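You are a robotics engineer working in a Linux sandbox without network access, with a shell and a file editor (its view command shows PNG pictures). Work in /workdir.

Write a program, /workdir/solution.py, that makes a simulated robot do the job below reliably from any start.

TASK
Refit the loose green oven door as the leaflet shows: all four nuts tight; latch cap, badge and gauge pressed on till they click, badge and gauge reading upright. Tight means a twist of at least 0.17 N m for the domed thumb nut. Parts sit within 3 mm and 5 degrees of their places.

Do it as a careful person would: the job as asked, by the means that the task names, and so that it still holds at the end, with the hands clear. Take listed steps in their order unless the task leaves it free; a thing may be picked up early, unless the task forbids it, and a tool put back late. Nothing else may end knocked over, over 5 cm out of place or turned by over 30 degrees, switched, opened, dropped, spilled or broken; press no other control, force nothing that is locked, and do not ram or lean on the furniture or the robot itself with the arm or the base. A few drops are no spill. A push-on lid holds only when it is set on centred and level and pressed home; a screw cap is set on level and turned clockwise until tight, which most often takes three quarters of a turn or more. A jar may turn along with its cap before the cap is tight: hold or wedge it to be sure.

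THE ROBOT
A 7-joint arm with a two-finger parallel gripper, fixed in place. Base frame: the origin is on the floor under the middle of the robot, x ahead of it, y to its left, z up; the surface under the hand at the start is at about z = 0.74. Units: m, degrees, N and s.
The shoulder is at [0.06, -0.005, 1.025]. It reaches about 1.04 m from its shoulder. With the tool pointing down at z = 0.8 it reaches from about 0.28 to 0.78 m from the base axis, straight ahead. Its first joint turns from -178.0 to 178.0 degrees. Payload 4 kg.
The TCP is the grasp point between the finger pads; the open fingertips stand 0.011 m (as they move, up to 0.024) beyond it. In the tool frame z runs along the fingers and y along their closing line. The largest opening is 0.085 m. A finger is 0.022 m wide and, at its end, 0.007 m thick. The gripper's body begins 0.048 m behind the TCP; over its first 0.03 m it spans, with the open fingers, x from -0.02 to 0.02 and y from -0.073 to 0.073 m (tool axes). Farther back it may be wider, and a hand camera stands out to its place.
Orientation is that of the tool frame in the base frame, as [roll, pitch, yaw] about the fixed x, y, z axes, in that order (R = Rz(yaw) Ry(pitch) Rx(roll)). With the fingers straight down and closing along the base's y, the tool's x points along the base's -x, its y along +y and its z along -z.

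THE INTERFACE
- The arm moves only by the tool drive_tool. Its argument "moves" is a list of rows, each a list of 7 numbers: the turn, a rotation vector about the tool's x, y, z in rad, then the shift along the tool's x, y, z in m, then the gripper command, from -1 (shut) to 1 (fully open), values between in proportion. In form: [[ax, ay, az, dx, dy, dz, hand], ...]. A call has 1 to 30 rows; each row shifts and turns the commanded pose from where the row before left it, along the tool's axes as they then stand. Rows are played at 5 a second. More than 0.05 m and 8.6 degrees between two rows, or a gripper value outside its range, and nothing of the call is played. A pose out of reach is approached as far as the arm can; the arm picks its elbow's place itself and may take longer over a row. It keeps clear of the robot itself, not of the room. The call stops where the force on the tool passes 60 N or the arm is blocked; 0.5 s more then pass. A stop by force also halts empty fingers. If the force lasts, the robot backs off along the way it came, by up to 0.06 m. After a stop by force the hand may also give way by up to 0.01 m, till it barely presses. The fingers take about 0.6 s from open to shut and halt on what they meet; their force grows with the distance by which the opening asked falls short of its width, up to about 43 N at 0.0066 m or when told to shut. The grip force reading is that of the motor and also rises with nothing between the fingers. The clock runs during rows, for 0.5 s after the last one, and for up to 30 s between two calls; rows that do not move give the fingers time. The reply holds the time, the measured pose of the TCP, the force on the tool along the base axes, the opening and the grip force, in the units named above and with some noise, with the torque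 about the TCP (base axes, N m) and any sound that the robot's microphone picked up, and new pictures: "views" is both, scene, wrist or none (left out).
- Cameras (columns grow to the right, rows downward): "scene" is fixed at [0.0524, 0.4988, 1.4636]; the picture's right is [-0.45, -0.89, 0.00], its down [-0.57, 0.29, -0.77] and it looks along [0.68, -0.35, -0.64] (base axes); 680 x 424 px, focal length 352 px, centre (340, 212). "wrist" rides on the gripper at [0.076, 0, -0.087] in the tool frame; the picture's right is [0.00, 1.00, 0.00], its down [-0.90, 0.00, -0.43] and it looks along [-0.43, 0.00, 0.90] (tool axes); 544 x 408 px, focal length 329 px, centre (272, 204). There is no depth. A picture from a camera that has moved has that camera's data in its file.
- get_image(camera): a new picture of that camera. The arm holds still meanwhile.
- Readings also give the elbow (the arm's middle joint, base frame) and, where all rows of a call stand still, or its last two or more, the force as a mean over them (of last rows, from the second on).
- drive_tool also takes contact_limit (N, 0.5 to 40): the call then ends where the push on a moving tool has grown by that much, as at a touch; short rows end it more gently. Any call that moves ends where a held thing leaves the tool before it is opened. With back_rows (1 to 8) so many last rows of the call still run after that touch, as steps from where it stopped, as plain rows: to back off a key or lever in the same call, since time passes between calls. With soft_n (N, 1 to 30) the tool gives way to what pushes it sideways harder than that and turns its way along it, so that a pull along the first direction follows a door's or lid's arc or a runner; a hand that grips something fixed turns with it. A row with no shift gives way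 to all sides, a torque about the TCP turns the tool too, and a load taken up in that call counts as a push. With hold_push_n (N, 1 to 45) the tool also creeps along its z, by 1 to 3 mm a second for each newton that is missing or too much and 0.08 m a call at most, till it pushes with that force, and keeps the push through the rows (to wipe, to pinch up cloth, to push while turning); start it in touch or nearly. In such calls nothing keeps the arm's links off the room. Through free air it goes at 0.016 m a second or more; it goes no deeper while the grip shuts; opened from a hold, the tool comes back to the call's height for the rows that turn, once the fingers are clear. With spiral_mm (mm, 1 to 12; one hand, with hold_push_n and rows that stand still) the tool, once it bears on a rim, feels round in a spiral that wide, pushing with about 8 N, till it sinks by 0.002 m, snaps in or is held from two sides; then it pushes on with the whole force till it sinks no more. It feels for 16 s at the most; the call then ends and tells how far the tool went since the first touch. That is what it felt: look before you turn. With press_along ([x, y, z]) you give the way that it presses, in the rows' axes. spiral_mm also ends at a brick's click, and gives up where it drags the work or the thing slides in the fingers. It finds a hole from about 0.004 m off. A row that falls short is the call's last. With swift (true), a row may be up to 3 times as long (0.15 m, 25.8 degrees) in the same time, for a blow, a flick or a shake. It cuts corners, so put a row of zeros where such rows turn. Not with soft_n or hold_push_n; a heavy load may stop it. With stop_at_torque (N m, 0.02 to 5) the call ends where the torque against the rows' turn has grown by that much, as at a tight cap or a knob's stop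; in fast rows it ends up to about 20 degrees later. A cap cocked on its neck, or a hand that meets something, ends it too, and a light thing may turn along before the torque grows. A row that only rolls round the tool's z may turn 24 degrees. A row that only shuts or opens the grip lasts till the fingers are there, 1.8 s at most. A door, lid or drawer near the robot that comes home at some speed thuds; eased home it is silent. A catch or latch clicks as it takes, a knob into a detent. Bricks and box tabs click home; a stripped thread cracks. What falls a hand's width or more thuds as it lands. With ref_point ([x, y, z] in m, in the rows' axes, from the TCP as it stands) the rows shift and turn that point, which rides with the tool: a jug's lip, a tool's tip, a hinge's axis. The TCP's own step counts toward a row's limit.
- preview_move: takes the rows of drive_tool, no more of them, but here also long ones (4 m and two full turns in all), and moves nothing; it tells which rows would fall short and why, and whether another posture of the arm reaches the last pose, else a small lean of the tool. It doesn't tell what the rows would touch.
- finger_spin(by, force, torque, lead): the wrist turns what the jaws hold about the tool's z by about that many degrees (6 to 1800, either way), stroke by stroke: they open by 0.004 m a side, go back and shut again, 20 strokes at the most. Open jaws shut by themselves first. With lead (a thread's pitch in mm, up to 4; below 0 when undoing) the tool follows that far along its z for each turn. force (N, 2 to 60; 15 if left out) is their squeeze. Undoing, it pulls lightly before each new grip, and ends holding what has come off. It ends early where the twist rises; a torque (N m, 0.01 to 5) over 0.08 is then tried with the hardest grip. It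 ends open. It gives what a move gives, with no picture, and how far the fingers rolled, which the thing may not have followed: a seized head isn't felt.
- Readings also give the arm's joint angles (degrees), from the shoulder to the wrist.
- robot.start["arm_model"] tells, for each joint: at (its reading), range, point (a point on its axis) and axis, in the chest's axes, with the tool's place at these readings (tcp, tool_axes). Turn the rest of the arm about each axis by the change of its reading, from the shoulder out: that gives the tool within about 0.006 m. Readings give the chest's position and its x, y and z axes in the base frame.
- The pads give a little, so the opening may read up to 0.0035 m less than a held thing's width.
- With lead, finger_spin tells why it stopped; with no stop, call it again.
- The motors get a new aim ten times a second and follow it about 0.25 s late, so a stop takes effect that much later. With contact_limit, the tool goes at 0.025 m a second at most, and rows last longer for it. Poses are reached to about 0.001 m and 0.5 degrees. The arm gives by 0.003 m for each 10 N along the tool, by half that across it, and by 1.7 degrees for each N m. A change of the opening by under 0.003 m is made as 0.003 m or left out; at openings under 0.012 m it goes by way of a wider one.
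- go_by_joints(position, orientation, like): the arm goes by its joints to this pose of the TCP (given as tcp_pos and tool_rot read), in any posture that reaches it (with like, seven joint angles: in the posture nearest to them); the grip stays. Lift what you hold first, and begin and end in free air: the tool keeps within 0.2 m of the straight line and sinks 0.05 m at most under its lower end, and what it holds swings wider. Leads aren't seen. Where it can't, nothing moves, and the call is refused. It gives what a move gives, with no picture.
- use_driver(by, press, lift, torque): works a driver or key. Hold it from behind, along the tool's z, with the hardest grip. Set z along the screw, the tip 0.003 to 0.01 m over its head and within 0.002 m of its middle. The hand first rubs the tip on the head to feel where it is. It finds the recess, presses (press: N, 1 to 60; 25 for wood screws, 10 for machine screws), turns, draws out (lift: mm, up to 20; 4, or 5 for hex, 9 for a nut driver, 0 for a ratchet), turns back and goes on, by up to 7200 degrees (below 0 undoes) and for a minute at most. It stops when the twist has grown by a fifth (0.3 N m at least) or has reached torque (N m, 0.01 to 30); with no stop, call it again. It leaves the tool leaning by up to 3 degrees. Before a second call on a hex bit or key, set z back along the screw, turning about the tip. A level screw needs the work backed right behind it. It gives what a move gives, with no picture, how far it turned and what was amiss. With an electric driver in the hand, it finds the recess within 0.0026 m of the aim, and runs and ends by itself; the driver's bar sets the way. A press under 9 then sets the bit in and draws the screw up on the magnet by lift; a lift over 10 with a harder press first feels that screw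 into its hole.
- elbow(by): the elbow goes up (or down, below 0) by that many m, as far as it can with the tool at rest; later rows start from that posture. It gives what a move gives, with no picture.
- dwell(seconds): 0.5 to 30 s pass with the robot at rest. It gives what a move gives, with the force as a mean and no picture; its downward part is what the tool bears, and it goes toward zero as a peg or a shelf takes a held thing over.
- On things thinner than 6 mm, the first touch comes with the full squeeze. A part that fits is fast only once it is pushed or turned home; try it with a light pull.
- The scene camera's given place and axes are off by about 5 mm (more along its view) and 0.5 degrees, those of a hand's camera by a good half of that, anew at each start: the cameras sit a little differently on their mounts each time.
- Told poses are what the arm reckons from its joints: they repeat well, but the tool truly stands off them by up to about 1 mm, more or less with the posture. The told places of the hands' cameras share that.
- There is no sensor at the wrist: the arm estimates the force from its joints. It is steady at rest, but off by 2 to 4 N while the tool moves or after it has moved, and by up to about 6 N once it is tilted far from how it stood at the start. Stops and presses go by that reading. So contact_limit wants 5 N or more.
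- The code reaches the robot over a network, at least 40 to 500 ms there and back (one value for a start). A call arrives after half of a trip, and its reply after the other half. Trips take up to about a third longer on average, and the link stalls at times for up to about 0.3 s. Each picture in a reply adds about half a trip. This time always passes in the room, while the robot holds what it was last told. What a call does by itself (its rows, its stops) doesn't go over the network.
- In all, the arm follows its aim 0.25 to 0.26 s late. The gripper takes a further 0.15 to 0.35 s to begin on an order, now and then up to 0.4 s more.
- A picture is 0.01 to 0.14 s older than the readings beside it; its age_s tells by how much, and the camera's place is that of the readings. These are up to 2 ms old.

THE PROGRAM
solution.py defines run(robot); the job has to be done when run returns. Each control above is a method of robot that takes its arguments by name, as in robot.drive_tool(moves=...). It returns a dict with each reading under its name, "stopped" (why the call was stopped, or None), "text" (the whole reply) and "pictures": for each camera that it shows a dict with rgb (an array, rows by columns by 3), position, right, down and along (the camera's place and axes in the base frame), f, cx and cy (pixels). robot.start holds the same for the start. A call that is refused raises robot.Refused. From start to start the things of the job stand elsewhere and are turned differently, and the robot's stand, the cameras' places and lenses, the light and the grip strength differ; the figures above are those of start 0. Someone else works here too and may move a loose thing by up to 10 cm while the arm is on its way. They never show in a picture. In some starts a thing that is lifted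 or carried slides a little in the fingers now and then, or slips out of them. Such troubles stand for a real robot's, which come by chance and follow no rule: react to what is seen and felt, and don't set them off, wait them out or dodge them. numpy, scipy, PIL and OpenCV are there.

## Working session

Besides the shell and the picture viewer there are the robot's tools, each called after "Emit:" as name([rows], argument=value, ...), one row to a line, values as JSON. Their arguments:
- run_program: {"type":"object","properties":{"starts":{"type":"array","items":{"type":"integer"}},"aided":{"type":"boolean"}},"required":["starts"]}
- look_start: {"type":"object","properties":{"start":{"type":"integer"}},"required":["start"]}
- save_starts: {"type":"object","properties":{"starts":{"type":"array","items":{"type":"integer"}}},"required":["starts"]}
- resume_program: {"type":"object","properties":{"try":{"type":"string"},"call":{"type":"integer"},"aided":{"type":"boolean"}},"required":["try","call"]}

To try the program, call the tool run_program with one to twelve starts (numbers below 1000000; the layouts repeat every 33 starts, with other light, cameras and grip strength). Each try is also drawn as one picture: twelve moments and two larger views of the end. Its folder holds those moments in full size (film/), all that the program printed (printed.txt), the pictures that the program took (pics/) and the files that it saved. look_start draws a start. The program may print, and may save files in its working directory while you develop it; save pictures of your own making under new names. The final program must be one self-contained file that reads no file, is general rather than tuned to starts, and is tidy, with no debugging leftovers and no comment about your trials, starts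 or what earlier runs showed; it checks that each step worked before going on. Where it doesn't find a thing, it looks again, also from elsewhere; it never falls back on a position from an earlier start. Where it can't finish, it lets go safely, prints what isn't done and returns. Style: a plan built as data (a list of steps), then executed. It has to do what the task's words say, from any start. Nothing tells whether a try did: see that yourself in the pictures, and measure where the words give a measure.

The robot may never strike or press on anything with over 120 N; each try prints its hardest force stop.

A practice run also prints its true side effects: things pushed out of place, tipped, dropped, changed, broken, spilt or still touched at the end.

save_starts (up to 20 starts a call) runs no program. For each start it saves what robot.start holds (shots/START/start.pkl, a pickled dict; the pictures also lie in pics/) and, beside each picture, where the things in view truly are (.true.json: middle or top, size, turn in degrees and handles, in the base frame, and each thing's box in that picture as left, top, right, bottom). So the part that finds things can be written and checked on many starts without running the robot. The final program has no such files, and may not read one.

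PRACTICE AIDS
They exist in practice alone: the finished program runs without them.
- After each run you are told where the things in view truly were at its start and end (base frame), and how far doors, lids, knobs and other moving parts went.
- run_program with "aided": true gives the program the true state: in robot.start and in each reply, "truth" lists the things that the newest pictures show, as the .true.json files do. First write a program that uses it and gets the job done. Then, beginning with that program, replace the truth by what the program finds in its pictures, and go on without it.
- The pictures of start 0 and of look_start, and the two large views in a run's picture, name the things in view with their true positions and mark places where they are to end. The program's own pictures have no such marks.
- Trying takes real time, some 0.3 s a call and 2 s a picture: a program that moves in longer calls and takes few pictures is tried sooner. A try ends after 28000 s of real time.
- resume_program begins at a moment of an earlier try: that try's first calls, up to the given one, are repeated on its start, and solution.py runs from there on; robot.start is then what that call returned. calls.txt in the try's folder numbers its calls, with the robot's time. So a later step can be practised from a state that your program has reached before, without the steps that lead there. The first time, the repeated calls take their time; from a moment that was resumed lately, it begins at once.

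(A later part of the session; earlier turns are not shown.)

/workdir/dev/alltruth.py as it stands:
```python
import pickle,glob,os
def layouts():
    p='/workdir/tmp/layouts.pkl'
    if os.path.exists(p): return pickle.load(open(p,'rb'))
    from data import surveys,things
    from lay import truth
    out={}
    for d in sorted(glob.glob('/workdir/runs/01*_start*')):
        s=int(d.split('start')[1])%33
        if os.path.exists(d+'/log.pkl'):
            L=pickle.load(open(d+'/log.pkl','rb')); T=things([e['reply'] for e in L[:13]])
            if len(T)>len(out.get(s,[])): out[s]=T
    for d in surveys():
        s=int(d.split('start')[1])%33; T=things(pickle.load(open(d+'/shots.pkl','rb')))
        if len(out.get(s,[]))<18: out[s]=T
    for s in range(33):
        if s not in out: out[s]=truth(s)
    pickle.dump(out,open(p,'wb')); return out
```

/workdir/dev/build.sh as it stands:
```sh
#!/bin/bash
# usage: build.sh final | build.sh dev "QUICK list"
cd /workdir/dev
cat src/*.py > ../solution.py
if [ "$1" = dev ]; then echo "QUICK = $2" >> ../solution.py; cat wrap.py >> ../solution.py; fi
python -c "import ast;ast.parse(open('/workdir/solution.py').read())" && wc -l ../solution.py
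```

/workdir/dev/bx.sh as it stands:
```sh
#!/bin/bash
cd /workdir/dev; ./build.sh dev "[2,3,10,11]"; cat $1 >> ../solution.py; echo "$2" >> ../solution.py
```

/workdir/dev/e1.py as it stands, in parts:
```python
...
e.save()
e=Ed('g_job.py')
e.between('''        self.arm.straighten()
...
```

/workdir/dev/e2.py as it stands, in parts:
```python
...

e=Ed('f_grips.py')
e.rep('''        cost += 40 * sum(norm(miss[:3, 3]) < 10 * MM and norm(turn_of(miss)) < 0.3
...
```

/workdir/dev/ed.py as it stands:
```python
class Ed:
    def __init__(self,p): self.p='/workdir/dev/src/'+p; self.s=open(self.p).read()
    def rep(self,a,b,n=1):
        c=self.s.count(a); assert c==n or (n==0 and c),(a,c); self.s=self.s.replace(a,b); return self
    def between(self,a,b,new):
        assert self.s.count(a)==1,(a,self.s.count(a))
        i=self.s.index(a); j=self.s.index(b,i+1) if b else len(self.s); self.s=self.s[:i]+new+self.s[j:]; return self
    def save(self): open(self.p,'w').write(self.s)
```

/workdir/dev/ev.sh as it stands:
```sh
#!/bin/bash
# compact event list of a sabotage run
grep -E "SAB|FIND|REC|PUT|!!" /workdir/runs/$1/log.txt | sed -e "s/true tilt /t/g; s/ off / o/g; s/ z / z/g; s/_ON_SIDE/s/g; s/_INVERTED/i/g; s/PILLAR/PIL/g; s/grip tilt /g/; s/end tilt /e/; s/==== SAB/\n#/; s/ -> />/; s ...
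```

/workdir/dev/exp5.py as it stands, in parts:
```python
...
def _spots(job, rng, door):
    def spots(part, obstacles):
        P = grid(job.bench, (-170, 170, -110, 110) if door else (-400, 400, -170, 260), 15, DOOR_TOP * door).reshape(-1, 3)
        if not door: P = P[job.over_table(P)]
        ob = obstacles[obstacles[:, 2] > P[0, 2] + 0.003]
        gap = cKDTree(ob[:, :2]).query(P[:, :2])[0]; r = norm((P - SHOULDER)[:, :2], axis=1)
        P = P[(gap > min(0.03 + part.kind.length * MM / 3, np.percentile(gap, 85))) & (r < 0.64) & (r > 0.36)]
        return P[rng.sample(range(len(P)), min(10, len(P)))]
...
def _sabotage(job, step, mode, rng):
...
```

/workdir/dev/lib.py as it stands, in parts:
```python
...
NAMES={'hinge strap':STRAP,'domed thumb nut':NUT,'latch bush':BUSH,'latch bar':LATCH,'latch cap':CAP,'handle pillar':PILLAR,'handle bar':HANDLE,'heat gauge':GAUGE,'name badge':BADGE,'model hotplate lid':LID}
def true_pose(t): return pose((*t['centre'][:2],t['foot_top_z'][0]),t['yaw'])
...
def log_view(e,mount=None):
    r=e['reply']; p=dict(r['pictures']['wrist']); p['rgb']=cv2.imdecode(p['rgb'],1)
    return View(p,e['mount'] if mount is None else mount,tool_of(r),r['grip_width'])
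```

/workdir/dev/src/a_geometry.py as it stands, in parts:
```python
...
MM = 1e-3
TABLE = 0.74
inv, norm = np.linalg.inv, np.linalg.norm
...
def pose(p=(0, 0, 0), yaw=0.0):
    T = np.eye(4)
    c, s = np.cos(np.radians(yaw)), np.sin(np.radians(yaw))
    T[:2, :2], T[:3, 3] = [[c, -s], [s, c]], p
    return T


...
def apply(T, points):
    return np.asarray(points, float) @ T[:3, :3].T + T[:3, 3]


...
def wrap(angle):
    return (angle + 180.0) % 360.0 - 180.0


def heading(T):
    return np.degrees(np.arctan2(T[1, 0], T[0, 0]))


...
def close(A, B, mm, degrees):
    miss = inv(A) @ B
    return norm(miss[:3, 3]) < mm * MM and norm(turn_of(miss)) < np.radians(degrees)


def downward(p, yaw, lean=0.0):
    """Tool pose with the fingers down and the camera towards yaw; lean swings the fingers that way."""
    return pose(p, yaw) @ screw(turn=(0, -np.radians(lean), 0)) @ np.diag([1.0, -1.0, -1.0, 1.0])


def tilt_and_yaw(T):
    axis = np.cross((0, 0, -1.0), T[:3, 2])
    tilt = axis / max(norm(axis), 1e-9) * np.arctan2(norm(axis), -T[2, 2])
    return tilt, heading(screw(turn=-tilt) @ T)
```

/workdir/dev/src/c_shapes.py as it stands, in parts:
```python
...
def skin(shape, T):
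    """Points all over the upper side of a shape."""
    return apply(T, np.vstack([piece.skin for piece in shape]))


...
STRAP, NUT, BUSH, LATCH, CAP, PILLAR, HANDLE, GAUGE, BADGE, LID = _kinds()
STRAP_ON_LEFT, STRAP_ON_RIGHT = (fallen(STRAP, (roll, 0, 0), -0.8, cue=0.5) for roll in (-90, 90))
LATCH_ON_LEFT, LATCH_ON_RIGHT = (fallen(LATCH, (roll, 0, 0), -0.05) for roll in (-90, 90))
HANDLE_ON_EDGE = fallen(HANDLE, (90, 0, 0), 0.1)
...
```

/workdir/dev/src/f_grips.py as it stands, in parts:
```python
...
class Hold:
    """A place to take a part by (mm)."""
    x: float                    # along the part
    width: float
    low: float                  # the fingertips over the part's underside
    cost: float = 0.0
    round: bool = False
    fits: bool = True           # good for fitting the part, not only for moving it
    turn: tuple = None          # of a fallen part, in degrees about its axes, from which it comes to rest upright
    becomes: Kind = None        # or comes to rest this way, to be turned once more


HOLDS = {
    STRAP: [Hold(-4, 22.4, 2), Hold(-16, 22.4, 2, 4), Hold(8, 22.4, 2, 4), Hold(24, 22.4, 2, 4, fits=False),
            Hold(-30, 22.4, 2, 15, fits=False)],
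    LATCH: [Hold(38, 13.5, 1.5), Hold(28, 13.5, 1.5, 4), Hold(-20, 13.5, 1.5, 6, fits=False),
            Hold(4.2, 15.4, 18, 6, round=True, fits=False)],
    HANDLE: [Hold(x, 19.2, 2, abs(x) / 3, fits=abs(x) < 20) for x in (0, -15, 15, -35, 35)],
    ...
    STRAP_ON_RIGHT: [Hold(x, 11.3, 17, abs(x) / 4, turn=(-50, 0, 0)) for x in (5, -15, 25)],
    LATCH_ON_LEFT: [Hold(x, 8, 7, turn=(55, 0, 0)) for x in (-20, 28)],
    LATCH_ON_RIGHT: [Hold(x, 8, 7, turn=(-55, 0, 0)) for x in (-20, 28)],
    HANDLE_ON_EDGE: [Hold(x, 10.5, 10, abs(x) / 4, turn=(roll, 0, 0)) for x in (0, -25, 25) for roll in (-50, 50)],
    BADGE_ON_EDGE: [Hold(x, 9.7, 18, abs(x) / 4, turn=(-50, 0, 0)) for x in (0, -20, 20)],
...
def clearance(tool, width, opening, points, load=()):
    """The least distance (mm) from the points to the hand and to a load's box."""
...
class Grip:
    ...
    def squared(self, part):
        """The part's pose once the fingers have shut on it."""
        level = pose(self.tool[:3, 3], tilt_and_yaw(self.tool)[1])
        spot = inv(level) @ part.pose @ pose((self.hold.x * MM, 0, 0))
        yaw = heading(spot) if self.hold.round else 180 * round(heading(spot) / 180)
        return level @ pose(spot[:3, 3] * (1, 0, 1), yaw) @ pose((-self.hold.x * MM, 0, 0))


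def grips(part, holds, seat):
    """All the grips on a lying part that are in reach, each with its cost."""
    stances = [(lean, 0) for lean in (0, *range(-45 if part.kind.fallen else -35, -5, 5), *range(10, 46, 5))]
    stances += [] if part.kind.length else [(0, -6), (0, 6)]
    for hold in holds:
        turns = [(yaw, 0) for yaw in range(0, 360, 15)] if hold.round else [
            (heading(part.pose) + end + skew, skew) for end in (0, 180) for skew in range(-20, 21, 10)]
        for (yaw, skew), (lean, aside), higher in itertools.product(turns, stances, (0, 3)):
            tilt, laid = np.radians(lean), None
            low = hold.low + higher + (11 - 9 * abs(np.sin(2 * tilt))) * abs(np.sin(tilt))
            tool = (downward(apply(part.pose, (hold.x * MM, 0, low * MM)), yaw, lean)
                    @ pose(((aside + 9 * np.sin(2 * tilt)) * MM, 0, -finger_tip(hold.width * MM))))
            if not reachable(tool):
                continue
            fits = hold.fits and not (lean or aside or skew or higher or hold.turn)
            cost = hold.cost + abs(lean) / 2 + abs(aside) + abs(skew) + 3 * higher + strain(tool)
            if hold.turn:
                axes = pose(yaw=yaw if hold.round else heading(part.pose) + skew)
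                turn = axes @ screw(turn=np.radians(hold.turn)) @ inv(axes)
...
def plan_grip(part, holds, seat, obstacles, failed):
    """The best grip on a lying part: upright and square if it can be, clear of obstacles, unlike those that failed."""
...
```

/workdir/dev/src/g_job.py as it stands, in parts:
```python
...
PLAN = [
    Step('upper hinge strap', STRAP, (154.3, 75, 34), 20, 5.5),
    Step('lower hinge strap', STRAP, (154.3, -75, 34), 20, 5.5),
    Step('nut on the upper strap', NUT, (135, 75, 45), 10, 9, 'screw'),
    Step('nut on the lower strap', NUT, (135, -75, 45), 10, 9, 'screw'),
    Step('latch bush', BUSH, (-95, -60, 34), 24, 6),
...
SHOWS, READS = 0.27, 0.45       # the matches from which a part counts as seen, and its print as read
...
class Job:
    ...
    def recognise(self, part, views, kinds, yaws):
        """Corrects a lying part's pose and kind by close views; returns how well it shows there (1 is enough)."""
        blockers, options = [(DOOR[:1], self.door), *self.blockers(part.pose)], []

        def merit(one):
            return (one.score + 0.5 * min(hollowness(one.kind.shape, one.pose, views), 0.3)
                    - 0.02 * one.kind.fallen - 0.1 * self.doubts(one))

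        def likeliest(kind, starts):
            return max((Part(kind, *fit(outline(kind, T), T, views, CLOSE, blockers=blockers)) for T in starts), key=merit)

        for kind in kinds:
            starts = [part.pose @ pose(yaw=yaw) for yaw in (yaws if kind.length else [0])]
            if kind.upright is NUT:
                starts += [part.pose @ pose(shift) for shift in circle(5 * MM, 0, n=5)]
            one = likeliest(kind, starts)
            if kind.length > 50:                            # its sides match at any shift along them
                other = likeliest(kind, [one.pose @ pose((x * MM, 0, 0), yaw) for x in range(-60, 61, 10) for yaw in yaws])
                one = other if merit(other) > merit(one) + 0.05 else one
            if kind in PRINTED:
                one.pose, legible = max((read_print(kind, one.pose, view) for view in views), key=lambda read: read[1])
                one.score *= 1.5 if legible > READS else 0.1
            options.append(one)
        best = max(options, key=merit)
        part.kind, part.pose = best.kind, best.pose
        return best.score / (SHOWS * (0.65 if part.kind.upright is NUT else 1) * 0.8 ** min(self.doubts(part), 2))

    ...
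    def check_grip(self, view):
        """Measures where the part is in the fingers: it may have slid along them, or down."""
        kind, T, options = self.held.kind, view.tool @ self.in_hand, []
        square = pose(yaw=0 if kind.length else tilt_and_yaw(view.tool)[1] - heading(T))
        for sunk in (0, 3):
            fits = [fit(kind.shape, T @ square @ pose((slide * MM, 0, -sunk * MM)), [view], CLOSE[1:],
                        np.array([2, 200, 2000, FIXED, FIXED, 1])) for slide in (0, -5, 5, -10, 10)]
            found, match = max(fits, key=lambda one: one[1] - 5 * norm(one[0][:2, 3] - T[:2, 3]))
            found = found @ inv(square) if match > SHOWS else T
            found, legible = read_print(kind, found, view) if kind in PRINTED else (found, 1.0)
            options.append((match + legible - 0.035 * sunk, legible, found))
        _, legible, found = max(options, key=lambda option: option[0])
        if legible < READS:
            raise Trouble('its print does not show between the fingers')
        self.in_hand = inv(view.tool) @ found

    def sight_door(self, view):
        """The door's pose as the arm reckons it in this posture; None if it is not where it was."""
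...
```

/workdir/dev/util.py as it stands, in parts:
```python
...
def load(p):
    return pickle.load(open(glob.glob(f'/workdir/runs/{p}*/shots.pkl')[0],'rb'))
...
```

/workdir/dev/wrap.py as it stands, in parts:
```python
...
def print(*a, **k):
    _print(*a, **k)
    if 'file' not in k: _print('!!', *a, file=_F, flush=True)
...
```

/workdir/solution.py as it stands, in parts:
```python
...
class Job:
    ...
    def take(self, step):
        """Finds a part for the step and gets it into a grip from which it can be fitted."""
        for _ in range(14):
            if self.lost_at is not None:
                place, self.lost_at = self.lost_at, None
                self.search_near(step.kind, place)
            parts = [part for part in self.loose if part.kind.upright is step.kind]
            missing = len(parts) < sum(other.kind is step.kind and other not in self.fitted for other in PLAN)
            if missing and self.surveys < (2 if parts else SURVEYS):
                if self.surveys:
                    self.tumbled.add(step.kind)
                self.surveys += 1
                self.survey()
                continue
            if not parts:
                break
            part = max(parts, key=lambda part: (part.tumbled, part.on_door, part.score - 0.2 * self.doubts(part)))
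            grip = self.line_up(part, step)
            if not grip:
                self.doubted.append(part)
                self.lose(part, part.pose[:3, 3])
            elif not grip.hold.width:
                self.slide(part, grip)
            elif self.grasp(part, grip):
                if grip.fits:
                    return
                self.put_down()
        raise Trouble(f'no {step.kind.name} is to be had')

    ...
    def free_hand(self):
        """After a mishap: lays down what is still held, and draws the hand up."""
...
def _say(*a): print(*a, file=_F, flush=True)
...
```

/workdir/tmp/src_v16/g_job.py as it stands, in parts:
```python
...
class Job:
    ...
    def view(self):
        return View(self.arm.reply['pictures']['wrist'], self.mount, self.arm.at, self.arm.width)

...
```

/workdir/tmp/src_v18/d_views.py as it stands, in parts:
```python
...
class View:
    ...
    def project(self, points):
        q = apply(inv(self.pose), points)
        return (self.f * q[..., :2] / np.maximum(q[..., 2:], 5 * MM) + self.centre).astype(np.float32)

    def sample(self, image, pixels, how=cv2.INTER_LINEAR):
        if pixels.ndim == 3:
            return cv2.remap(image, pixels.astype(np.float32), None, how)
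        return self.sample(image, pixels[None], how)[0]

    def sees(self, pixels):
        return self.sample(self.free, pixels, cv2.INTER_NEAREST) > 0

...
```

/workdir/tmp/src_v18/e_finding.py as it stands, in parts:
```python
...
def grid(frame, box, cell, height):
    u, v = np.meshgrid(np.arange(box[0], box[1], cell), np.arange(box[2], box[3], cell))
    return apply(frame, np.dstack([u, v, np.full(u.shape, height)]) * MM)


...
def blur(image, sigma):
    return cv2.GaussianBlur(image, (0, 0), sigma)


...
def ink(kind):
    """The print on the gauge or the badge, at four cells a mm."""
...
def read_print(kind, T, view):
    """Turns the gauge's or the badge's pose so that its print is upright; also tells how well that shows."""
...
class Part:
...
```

View /workdir/tmp/a.png

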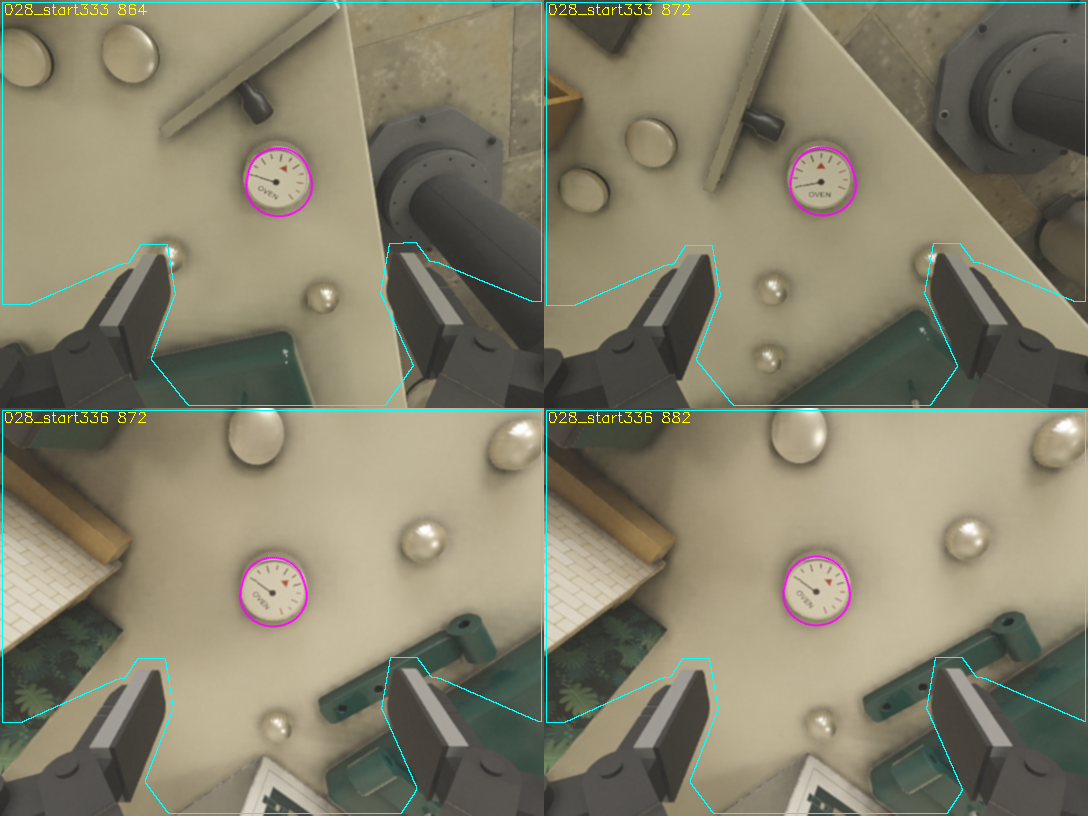

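```bash
cd /workdir/dev; cat /tmp/sl.py; python /tmp/sl.py | cut -c1-200 | tail -40; for s in 346 347 350 351; do echo "--- $s"; ./ev.sh 028_start$s | sed 's/np.float64//g; s/np.False_/T/g; s/np.True_/D/g; s/LATCH_ON_/L/g' | grep -E "^# (12|13)" | cut -c1-600; done
```

```text
import sys,glob,pickle,os; sys.path.insert(0,'/workdir/dev')
from lib import *
for d in sorted(glob.glob('/workdir/runs/0*_start*')):
    if not os.path.exists(d+'/log.pkl') or int(os.path.basename(d)[:3])<10: continue
    try: L=pickle.load(open(d+'/log.pkl','rb'))
    except Exception as ex: continue
    for i,e in enumerate(L):
        if i and 'left the tool' in (e['reply'].get('stopped') or '') and e.get('step') is not None:
            st=PLAN[e['step']]; p=np.array(e['reply']['tcp_pos']); res=None
            for f in L[i+1:i+14]:
                c=[t for t in f['reply'].get('truth',[]) or [] if NAMES.get(t['name']) is st.kind and norm(np.array(t['centre'][:2])-p[:2])<0.16]
                if c: res=min(c,key=lambda t:norm(np.array(t['centre'][:2])-p[:2])); break
            print(os.path.basename(d),i,st.kind.name,'h %.0f'%((p[2]-TABLE)*1000),res and ('tilt %d z %.3f d %.0f'%(res['tilt'],res['centre'][2],1000*norm(np.array(res['centre'][:2])-p[:2]))))
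013_start117 54 nut h 96 tilt 0 z 0.749 d 21
013_start117 181 nut h 121 tilt 0 z 0.749 d 45
014_start135 60 nut h 74 tilt 0 z 0.783 d 93
015_start172 86 nut h 106 tilt 0 z 0.800 d 55
015_start172 267 badge h 130 tilt 0 z 0.745 d 29
015_start172 278 badge h 132 tilt 180 z 0.745 d 82
015_start172 290 badge h 132 tilt 90 z 0.754 d 41
015_start177 127 latch bar h 120 tilt 0 z 0.757 d 31
015_start177 192 pillar h 130 tilt 90 z 0.750 d 35
015_start183 137 latch bar h 120 tilt 0 z 0.791 d 7
015_start184 192 nut h 121 tilt 0 z 0.749 d 6
024_start215 233 pillar h 122 tilt 90 z 0.784 d 33
024_start216 137 latch cap h 27 tilt 180 z 0.747 d 18
024_start219 23 hinge strap h 94 tilt 0 z 0.751 d 70
024_start219 52 nut h 124 tilt 0 z 0.783 d 44
024_start223 67 nut h 104 tilt 0 z 0.749 d 8
024_start223 107 latch bar h 121 tilt 0 z 0.757 d 27
025_start304 144 pillar h 126 tilt 0 z 0.787 d 70
025_start304 181 nut h 105 tilt 90 z 0.752 d 64
025_start304 260 gauge h 109 tilt 0 z 0.749 d 73
025_start306 192 nut h 120 tilt 0 z 0.795 d 102
025_start306 226 nut h 120 tilt 0 z 0.749 d 43
025_start306 257 gauge h 133 tilt 0 z 0.749 d 53
025_start306 347 badge h 124 None
025_start310 141 pillar h 126 tilt 0 z 0.787 d 96
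025_start310 260 badge h 129 tilt 180 z 0.745 d 37
025_start310 280 badge h 289 None
025_start310 313 badge h 127 tilt 0 z 0.745 d 3
025_start316 119 latch bush h 98 tilt 180 z 0.744 d 55
028_start331 144 latch bar h 115 tilt 10 z 0.763 d 65
028_start332 51 latch bush h 98 tilt 0 z 0.744 d 84
028_start332 175 badge h 135 tilt 0 z 0.745 d 6
028_start338 574 latch bar h 126 tilt 87 z 0.748 d 17
028_start338 708 latch bar h 126 tilt 87 z 0.748 d 50
028_start338 834 badge h 120 tilt 0 z 0.745 d 57
028_start346 24 hinge strap h 138 tilt 0 z 0.751 d 74
028_start346 148 gauge h 90 None
028_start346 242 badge h 121 tilt 0 z 0.745 d 44
028_start347 215 badge h 152 tilt 0 z 0.745 d 34
028_start351 155 badge h 183 None
--- 346
# 12 drop|SAB trouble the arm was stopped on its way: stopped in row 14: the held thing left the too|F |SURV STRAP 1.45 T t0 z0 o0.6 GAUGEs 0.8 T t180 z-740 o|REC 4 GAUGEs>GAUGEs 0.57 t180 z-740 o493.7|F |SURV STRAP 1.46 T t0 z0 o0.7 LLEFT 0.82 T t29 |REC 4 GAUGEs>GAUGEs 0.54 t180 z-740 o999.1|F |SURV STRAP 1.4 T t0 z0 o0.4 LLEFT 0.81 T t29 z|REC 4 GAUGEs>GAUGEs 0.46 t180 z-740 o902.4|F |!! heat gauge: no gauge is to be had|!! heat gauge: no gauge is to be had|!! heat gauge: no gauge is to be had|!! heat gauge: no gauge is to be had|!! FAILED 12 drop gave up on the heat gauge
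# 13 inv|PUT BADGE>BADGE g30 e30 table|*|F BADGE 1.36 T t0 z0 o0.5|REC 4 BADGE>BADGE 3.23 t0 z0 o0.6|REC 1 BADGE>BADGE 3.79 t0 z0 o0.4|REC 1 BADGE>BADGE 3.74 t0 z0 o0.5|!! name badge: the arm was stopped on its way: stopped in row 5: the held thing left the t|F BADGE 1.36 T t0 z0 o0.9|REC 4 BADGE>BADGE 3.23 t0 z0 o0.7|REC 1 BADGE>BADGE 3.66 t0 z0 o0.5|REC 1 BADGE>BADGE 3.74 t0 z0 o1.0|
--- 347
# 12 drop|*|F GAUGE 1.3 T t0 z0 o0.8|REC 4 GAUGE>GAUGE 2.79 t0 z0 o0.8|REC 1 GAUGE>GAUGE 0.13 t0 z0 o6.0|F GAUGE 1.2 T t0 z0 o0.6|REC 4 GAUGE>GAUGE 3.22 t0 z0 o0.6|REC 1 GAUGE>GAUGE 0.16 t0 z0 o6.4|F GAUGEi 1.2 T t0 z0 o1.0|REC 4 GAUGEi>GAUGE 4.19 t0 z0 o0.8|REC 1 GAUGE>GAUGE 0.19 t0 z0 o5.0|F GAUGEi 1.16 T t0 z0 o0.8|REC 4 GAUGEi>GAUGE 4.30 t0 z0 o0.7|REC 1 GAUGE>GAUGE 0.20 t0 z0 o5.0|F GAUGEi 1.19 T t0 z0 o1.0|REC 4 GAUGEi>GAUGE 4.19 t0 z0 o0.9|REC 1 GAUGE>GAUGE 0.19 t0 z0 o4.8|F |SURV STRAP 1.47 T t0 z0 o0.4 GAUGEs 0.89 T t0 z0 o72.3|REC 4 GAUGEs>GAUGEs 0.64 t0 z0 o75.4|F |SURV STRAP 1.47 T
# 13 inv|SAB trouble the arm was stopped on its way: stopped in row 4: the held thing left the tool|F BADGE 1.35 T t0 z0 o0.9|REC 4 BADGE>BADGE 3.37 t0 z0 o0.4|REC 1 BADGE>BADGE 4.21 t0 z0 o0.5|REC 1 BADGE>BADGE 4.09 t0 z0 o0.5|
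--- 350
# 12 side|PUT GAUGE>GAUGEs g35 e55 table|*|!! heat gauge: the arm falls short of a pose|SURV STRAP 1.34 T t0 z0 o0.3 LLEFT 1.27 T t87 |REC 4 GAUGEs>GAUGEs 0.68 t90 z-9 o843.8|F |SURV STRAP 1.34 T t0 z0 o0.3 LLEFT 1.3 T t87 z|REC 4 GAUGEs>GAUGEs 0.74 t90 z-9 o287.8|F |SURV STRAP 1.35 T t0 z0 o0.1 LLEFT 1.25 T t87 |REC 4 GAUGEs>GAUGEs 0.58 t90 z-9 o938.6|F |!! heat gauge: no gauge is to be had|!! heat gauge: no gauge is to be had|!! heat gauge: no gauge is to be had|!! FAILED 12 side gave up on the heat gauge
# 13 drop|*|F BADGE 1.25 T t0 z0 o0.9|REC 4 BADGE>BADGE 3.55 t0 z0 o0.3|REC 1 BADGE>BADGE 3.62 t0 z0 o0.7|REC 1 BADGE>BADGE 3.90 t0 z0 o0.4|
--- 351
# 12 inv|REC 1 GAUGE>GAUGE 0.21 t0 z0 o1.1|SAB no grip
# 13 inv|PUT BADGE>BADGEi g35 e70 table|*|F BADGEi 1.25 T t180 z0 o2.2|REC 4 BADGEi>BADGEi 2.02 t180 z0 o1.2|!! name badge: the arm was stopped on its way: stopped in row 5: the held thing left the t|F |SURV STRAP 1.38 T t0 z0 o0.5 BADGE_ON_EDGE 0.91 T t0 z|REC 4 BADGE_ON_EDGE>BADGE_ON_EDGE 1.33 t0 z-740 o314.4|F BADGEi 0.79 T t0 z-740 o299.6|REC 4 BADGEi>BADGE_ON_EDGE 0.94 t0 z-740 o300.5|F BADGE_ON_EDGE 0.9 T t0 z-740 o238.5|REC 4 BADGE_ON_EDGE>BADGEi 1.32 t0 z-740 o244.1|F |SURV STRAP 1.36 T t0 z0 o0.7 BADGE_ON_EDGE 1.04 T t0 z|REC 4 BADGE_ON_EDGE>BADGEi 1.51 t0 z-740 o502.1|F BADGE_ON_EDGE
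```

```bash
cd /workdir/dev; cat > /tmp/e3.py <<'EOF'
import sys; sys.path.insert(0,'/workdir/dev')
from ed import Ed
Ed('e_finding.py').between("def read_print(kind, T, view):","@dataclass(eq=False)\nclass Part",'''def read_print(kind, T, view, reach=1.5):
    """The gauge's or the badge's pose by its print, within reach (mm) of T; also tells how well the print shows."""
    pattern = ink(kind)
    pattern = blur(pattern, 8) - blur(pattern, 2)
    (rows, columns), level = np.array(pattern.shape) // 2, 17 if kind is GAUGE else 9.7
    y, x = np.mgrid[-rows:rows + 1, -columns:columns + 1]
    face = np.hypot(x, y) < 75 if kind is GAUGE else abs(y) < 26
    box = np.array([-columns, columns + 0.5, -rows, rows + 0.5]) / 4 + np.multiply(reach, (-1, 1, -1, 1))
    light = np.log(view.rgb[..., 1] + 10)

    def match(yaw):
        pixels = view.project(grid(T @ pose(yaw=yaw), box, 0.25, level))
        flat = view.sample(light, pixels)
        flat = (flat - blur(flat, 8)) * view.sees(pixels)
        shared, square = (cv2.matchTemplate(a, b.astype(np.float32), cv2.TM_CCORR)
                          for a, b in ((flat, pattern * face), (flat ** 2, face)))
        _, score, _, cell = cv2.minMaxLoc(shared / np.sqrt((square.clip(0) + 1e-3) * (pattern[face] ** 2).sum()))
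        return score, yaw, (np.array(cell) / 4 - reach) * MM

    score, yaw, shift = max(map(match, range(0, 360, 4 if kind is GAUGE else 180)))
    if kind is GAUGE:
        score, yaw, shift = max(map(match, yaw + np.arange(-3, 3.1, 0.5)))
    return T @ pose(yaw=yaw) @ pose((*shift, 0)), score


''').save()
EOF
cp -r src /workdir/tmp/src_v19; python /tmp/e3.py; cat > t_print.py <<'EOF'
import sys,pickle,os; sys.path.insert(0,'/workdir/dev')
os.environ['OMP_NUM_THREADS']='1'
from lib import *
from multiprocessing import Pool
cv2.setNumThreads(1)
def one(d):
    out=[]
    try: L=pickle.load(open(d+'/log.pkl','rb'))
    except Exception: return out
    for i,e in enumerate(L):
        if e.get('step') not in (12,13) or 'wrist' not in (e['reply'].get('pictures') or {}) or not e.get('fits'): continue
        kind=PLAN[e['step']].kind; who,T,U,m=e['fits'][0]
        tr=[t for t in e['reply'].get('truth',[]) if NAMES.get(t['name']) is kind]
        if not tr or who not in('recognise','check_grip','inspect'): continue
        t=tr[0]; c=np.array(t['centre'][:2])
        if norm(U[:2,3]-c)>0.012 and who=='check_grip': continue
        v=log_view(e); row=[os.path.basename(d),i,kind.name,who,t['tilt'],norm(U[:2,3]-c)*1000]
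        for reach in (1.5,8):
            P,s=read_print(kind,U,v,reach); e3=apply(inv(true_pose(t)),P[:3,3])*1000
            row+=[s,e3[0],e3[1],wrap(heading(P)-t['yaw'])]
        out.append(row)
    return out
D=sorted(glob.glob('/workdir/runs/01[3-6]_*')+glob.glob('/workdir/runs/02[58]_*'))
with Pool(2) as p: rows=sum(p.map(one,D,1),[])
pickle.dump(rows,open('/workdir/tmp/print.pkl','wb'))
for k in ('gauge','badge'):
  for who in ('recognise','check_grip','inspect'):
    a=np.array([r[4:] for r in rows if r[2]==k and r[3]==who],float)
    g=a[(a[:,0]<8)&(a[:,1]<9)]; b=a[(a[:,0]>60)|(a[:,1]>25)]; P=lambda x,q=(0,5,50,95,100): np.percentile(x,q).round(2) if len(x) else None
    print(k,who,len(g),'edge err',P(g[:,1],(50,95,100)),'score1.5',P(g[:,2],(0,5,50)),'score8',P(g[:,6],(0,5,50)),'\n    ex',P(g[:,7]),'ey',P(g[:,8]),'yaw',P(g[:,9],(0,50,100)),'| false',len(b),P(b[:,2],(50,100)),P(b[:,6],(50,90,100)))
EOF
time python t_print.py
```

```text
gauge recognise 173 edge err [0.9  5.19 7.51] score1.5 [0.18 0.31 0.86] score8 [0.22 0.79 0.86] 
    ex [-2.13 -0.96 -0.07  1.35  2.11] ey [-1.64 -0.66  0.5   1.38  1.88] yaw [-0.87  0.18  0.94] | false 19 [0.18 0.34] [0.26 0.36 0.38]
gauge check_grip 39 edge err [0.73 3.25 3.43] score1.5 [0.43 0.7  0.82] score8 [0.6  0.72 0.82] 
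    ex [-2.33 -1.54 -0.06  1.63  1.83] ey [-1.14 -0.93  0.18  1.38  1.49] yaw [-0.5  0.1  0.7] | false 0 None None
gauge inspect 36 edge err [0.91 1.64 1.9 ] score1.5 [0.64 0.78 0.83] score8 [0.62 0.77 0.82] 
    ex [-1.89 -1.   -0.2   1.06  1.58] ey [-0.65 -0.35  0.45  1.28  1.4 ] yaw [-0.36  0.13  0.91] | false 0 None None
badge recognise 189 edge err [0.91 1.88 2.74] score1.5 [0.58 0.74 0.78] score8 [0.64 0.75 0.78] 
    ex [-2.19 -1.45 -0.04  0.87  1.43] ey [-1.48 -0.78  0.15  1.48  1.87] yaw [-0.93  0.03  0.9 ] | false 16 [0.12 0.27] [0.27 0.33 0.37]
badge check_grip 41 edge err [0.77 2.55 3.94] score1.5 [0.32 0.55 0.76] score8 [0.54 0.59 0.76] 
    ex [-1.79 -1.3  -0.18  1.21  1.91] ey [-0.87 -0.57  0.2   1.07  1.34] yaw [-0.56  0.05  0.93] | false 0 None None
badge inspect 37 edge err [0.71 1.93 2.94] score1.5 [0.77 0.77 0.79] score8 [0.77 0.77 0.79] 
    ex [-1.65 -1.23 -0.41  0.59  1.34] ey [-1.52 -0.72  0.2   0.91  1.04] yaw [-0.46 -0.    0.35] | false 0 None None
real	2m40.553s
user	5m6.331s
sys	0m1.839s
```

```bash
cd /workdir/dev; cat > /tmp/e4.py <<'EOF'
import sys; sys.path.insert(0,'/workdir/dev')
from ed import Ed
Ed('e_finding.py').rep("def read_print(kind, T, view, reach=1.5):","def read_print(kind, T, view, reach=8):").save()
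Ed('g_job.py').rep("""                one.score *= 1.5 if legible > READS else 0.1
""","""                one.score = legible if legible > READS else 0.1 * one.score
""").rep("""        self.in_hand = inv(view.tool) @ found
""","""        self.in_hand = inv(view.tool) @ found
        self.in_hand[1, 3] = 0.0                            # the fingers keep it in their middle
""").save()
Ed('f_grips.py').rep("""    becomes: Kind = None        # or comes to rest this way, to be turned once more
""","""    becomes: Kind = None        # or comes to rest this way, to be turned once more
    knob: float = 0.0           # how far to the part's left a knob is taken, with the fingers closing along the part

    @property
    def spot(self):
        return pose((self.x * MM, self.knob * MM, 0), 90 * bool(self.knob))
""").rep("""    LATCH_ON_LEFT: [Hold(x, 8, 7, turn=(55, 0, 0)) for x in (-20, 28)],
    LATCH_ON_RIGHT: [Hold(x, 8, 7, turn=(-55, 0, 0)) for x in (-20, 28)],
""","""    LATCH_ON_LEFT: [Hold(4.2, 15.4, 1.5, turn=(85, 0, 0), knob=24)],
    LATCH_ON_RIGHT: [Hold(4.2, 15.4, 1.5, turn=(-85, 0, 0), knob=-24)],
""").rep("""        spot = inv(level) @ part.pose @ pose((self.hold.x * MM, 0, 0))
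""","""        spot = inv(level) @ part.pose @ self.hold.spot
""").rep("""pose(spot[:3, 3] * (1, 0, 1), yaw) @ pose((-self.hold.x * MM, 0, 0))""","""pose(spot[:3, 3] * (1, 0, 1), yaw) @ inv(self.hold.spot)""").rep("""    for hold in holds:
        turns = [(yaw, 0) for yaw in range(0, 360, 15)] if hold.round else [
            (heading(part.pose) + end + skew, skew) for end""","""    for hold in holds:
        spot = part.pose @ hold.spot
        turns = [(yaw, 0) for yaw in range(0, 360, 15)] if hold.round else [
            (heading(spot) + end + skew, skew) for end""").rep("""downward(apply(part.pose, (hold.x * MM, 0, low * MM)), yaw, lean)""","""downward(apply(spot, (0, 0, low * MM)), yaw, lean)""").save()
EOF
python /tmp/e4.py; cat > /tmp/t1.py <<'EOF'
import sys; sys.path.insert(0,'/workdir/dev')
from lib import *
for kind in (LATCH_ON_LEFT,LATCH_ON_RIGHT):
    print([ (p.points.min(0)/MM).round(1).tolist()+(p.points.max(0)/MM).round(1).tolist() for p in kind.shape])
    for yaw in (0,45,90,135,180,270):
        part=Part(kind,pose((.5,.25,TABLE),yaw)); g=plan_grip(part,HOLDS[kind],pose((.45,.1,.78)),np.zeros((0,3)),[])
        d=lambda T: round(np.degrees(norm(tilt_and_yaw(T)[0])))
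        in_hand=inv(g.tool)@g.squared(part)
        P=apply(part.pose,kind.shape[0].points)
        print(yaw,d(g.tool),g.laid is not None and d(g.laid),close(g.squared(part),part.pose,.1,.1),'bar clearance %.1f'%clearance(g.tool,.0154,g.opening,skin(kind.shape[:1],part.pose)), g.laid is not None and (g.laid@in_hand)[:3,1].round(2))
EOF
python /tmp/t1.py
```

```text
[[-65.0, -4.0, 0.9, 64.0, 4.0, 14.4], [47.5, 4.0, 3.0, 56.9, 4.0, 12.4], [-3.5, 12.0, 0.0, 11.9, 30.0, 15.4]]
0 30 55 True bar clearance 3.9 [-0.    0.09  1.  ]
45 20 65 True bar clearance 5.6 [-0.06  0.06  1.  ]
90 40 45 True bar clearance 5.2 [-0.09  0.    1.  ]
135 40 45 True bar clearance 5.2 [-0.06 -0.06  1.  ]
180 15 70 True bar clearance 6.5 [ 0.   -0.09  1.  ]
270 30 55 True bar clearance 3.9 [ 0.09 -0.    1.  ]
[[-65.0, -4.0, 0.9, 64.0, 4.0, 14.4], [47.5, -4.0, 3.0, 56.9, -4.0, 12.4], [-3.5, -30.0, 0.0, 11.9, -12.0, 15.4]]
0 15 70 True bar clearance 6.5 [-0.    0.09 -1.  ]
45 30 55 True bar clearance 3.9 [-0.06  0.06 -1.  ]
90 30 55 True bar clearance 3.9 [-0.09  0.   -1.  ]
135 30 55 True bar clearance 3.9 [-0.06 -0.06 -1.  ]
180 30 55 True bar clearance 3.9 [ 0.   -0.09 -1.  ]
270 40 45 True bar clearance 5.2 [ 0.09 -0.   -1.  ]
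```

```bash
cd /workdir/dev; sed '/^def _run(robot):/,$d' exp5.py | sed 's/(-400, 400, -170, 260)/(-370, 370, -110, 260)/' > exp6.py; cat >> exp6.py <<'EOF'
_carry2 = Job.carry_out
def _sab_carry(job, step):
    if step is PLAN[5]:
        job.step = step; _say('==== SAB 5 drop')
        try: _sabotage(job, step, 'drop', random.Random(int(job.door[0, 3] * 1e5)))
        except (Trouble, job.robot.Refused, ValueError) as e:
            _say('   SAB trouble', e)
            try: job.free_hand()
            except Trouble as e: _say('   SAB trouble', e)
    try: _carry2(job, step)
    except Trouble as e:
        print('FAILED', step.what, e); job.held = job.lost_at = None
Job.carry_out = _sab_carry
EOF
./build.sh dev "[2,3,10,11]"; cd /workdir/tmp; for l in 0 9; do python ../dev/mock.py $l; done; cd ../dev; ./bx.sh exp6.py "ATTEMPTS, SURVEYS = 3, 2"; sed -i 's/for _ in range(14):/for _ in range(7):/' ../solution.py; cd /workdir/tmp; python -c "
exec(open('/workdir/solution.py').read())"
```

```text
1790 ../solution.py
The door is refitted.
The door is refitted.
1790 ../solution.py
```

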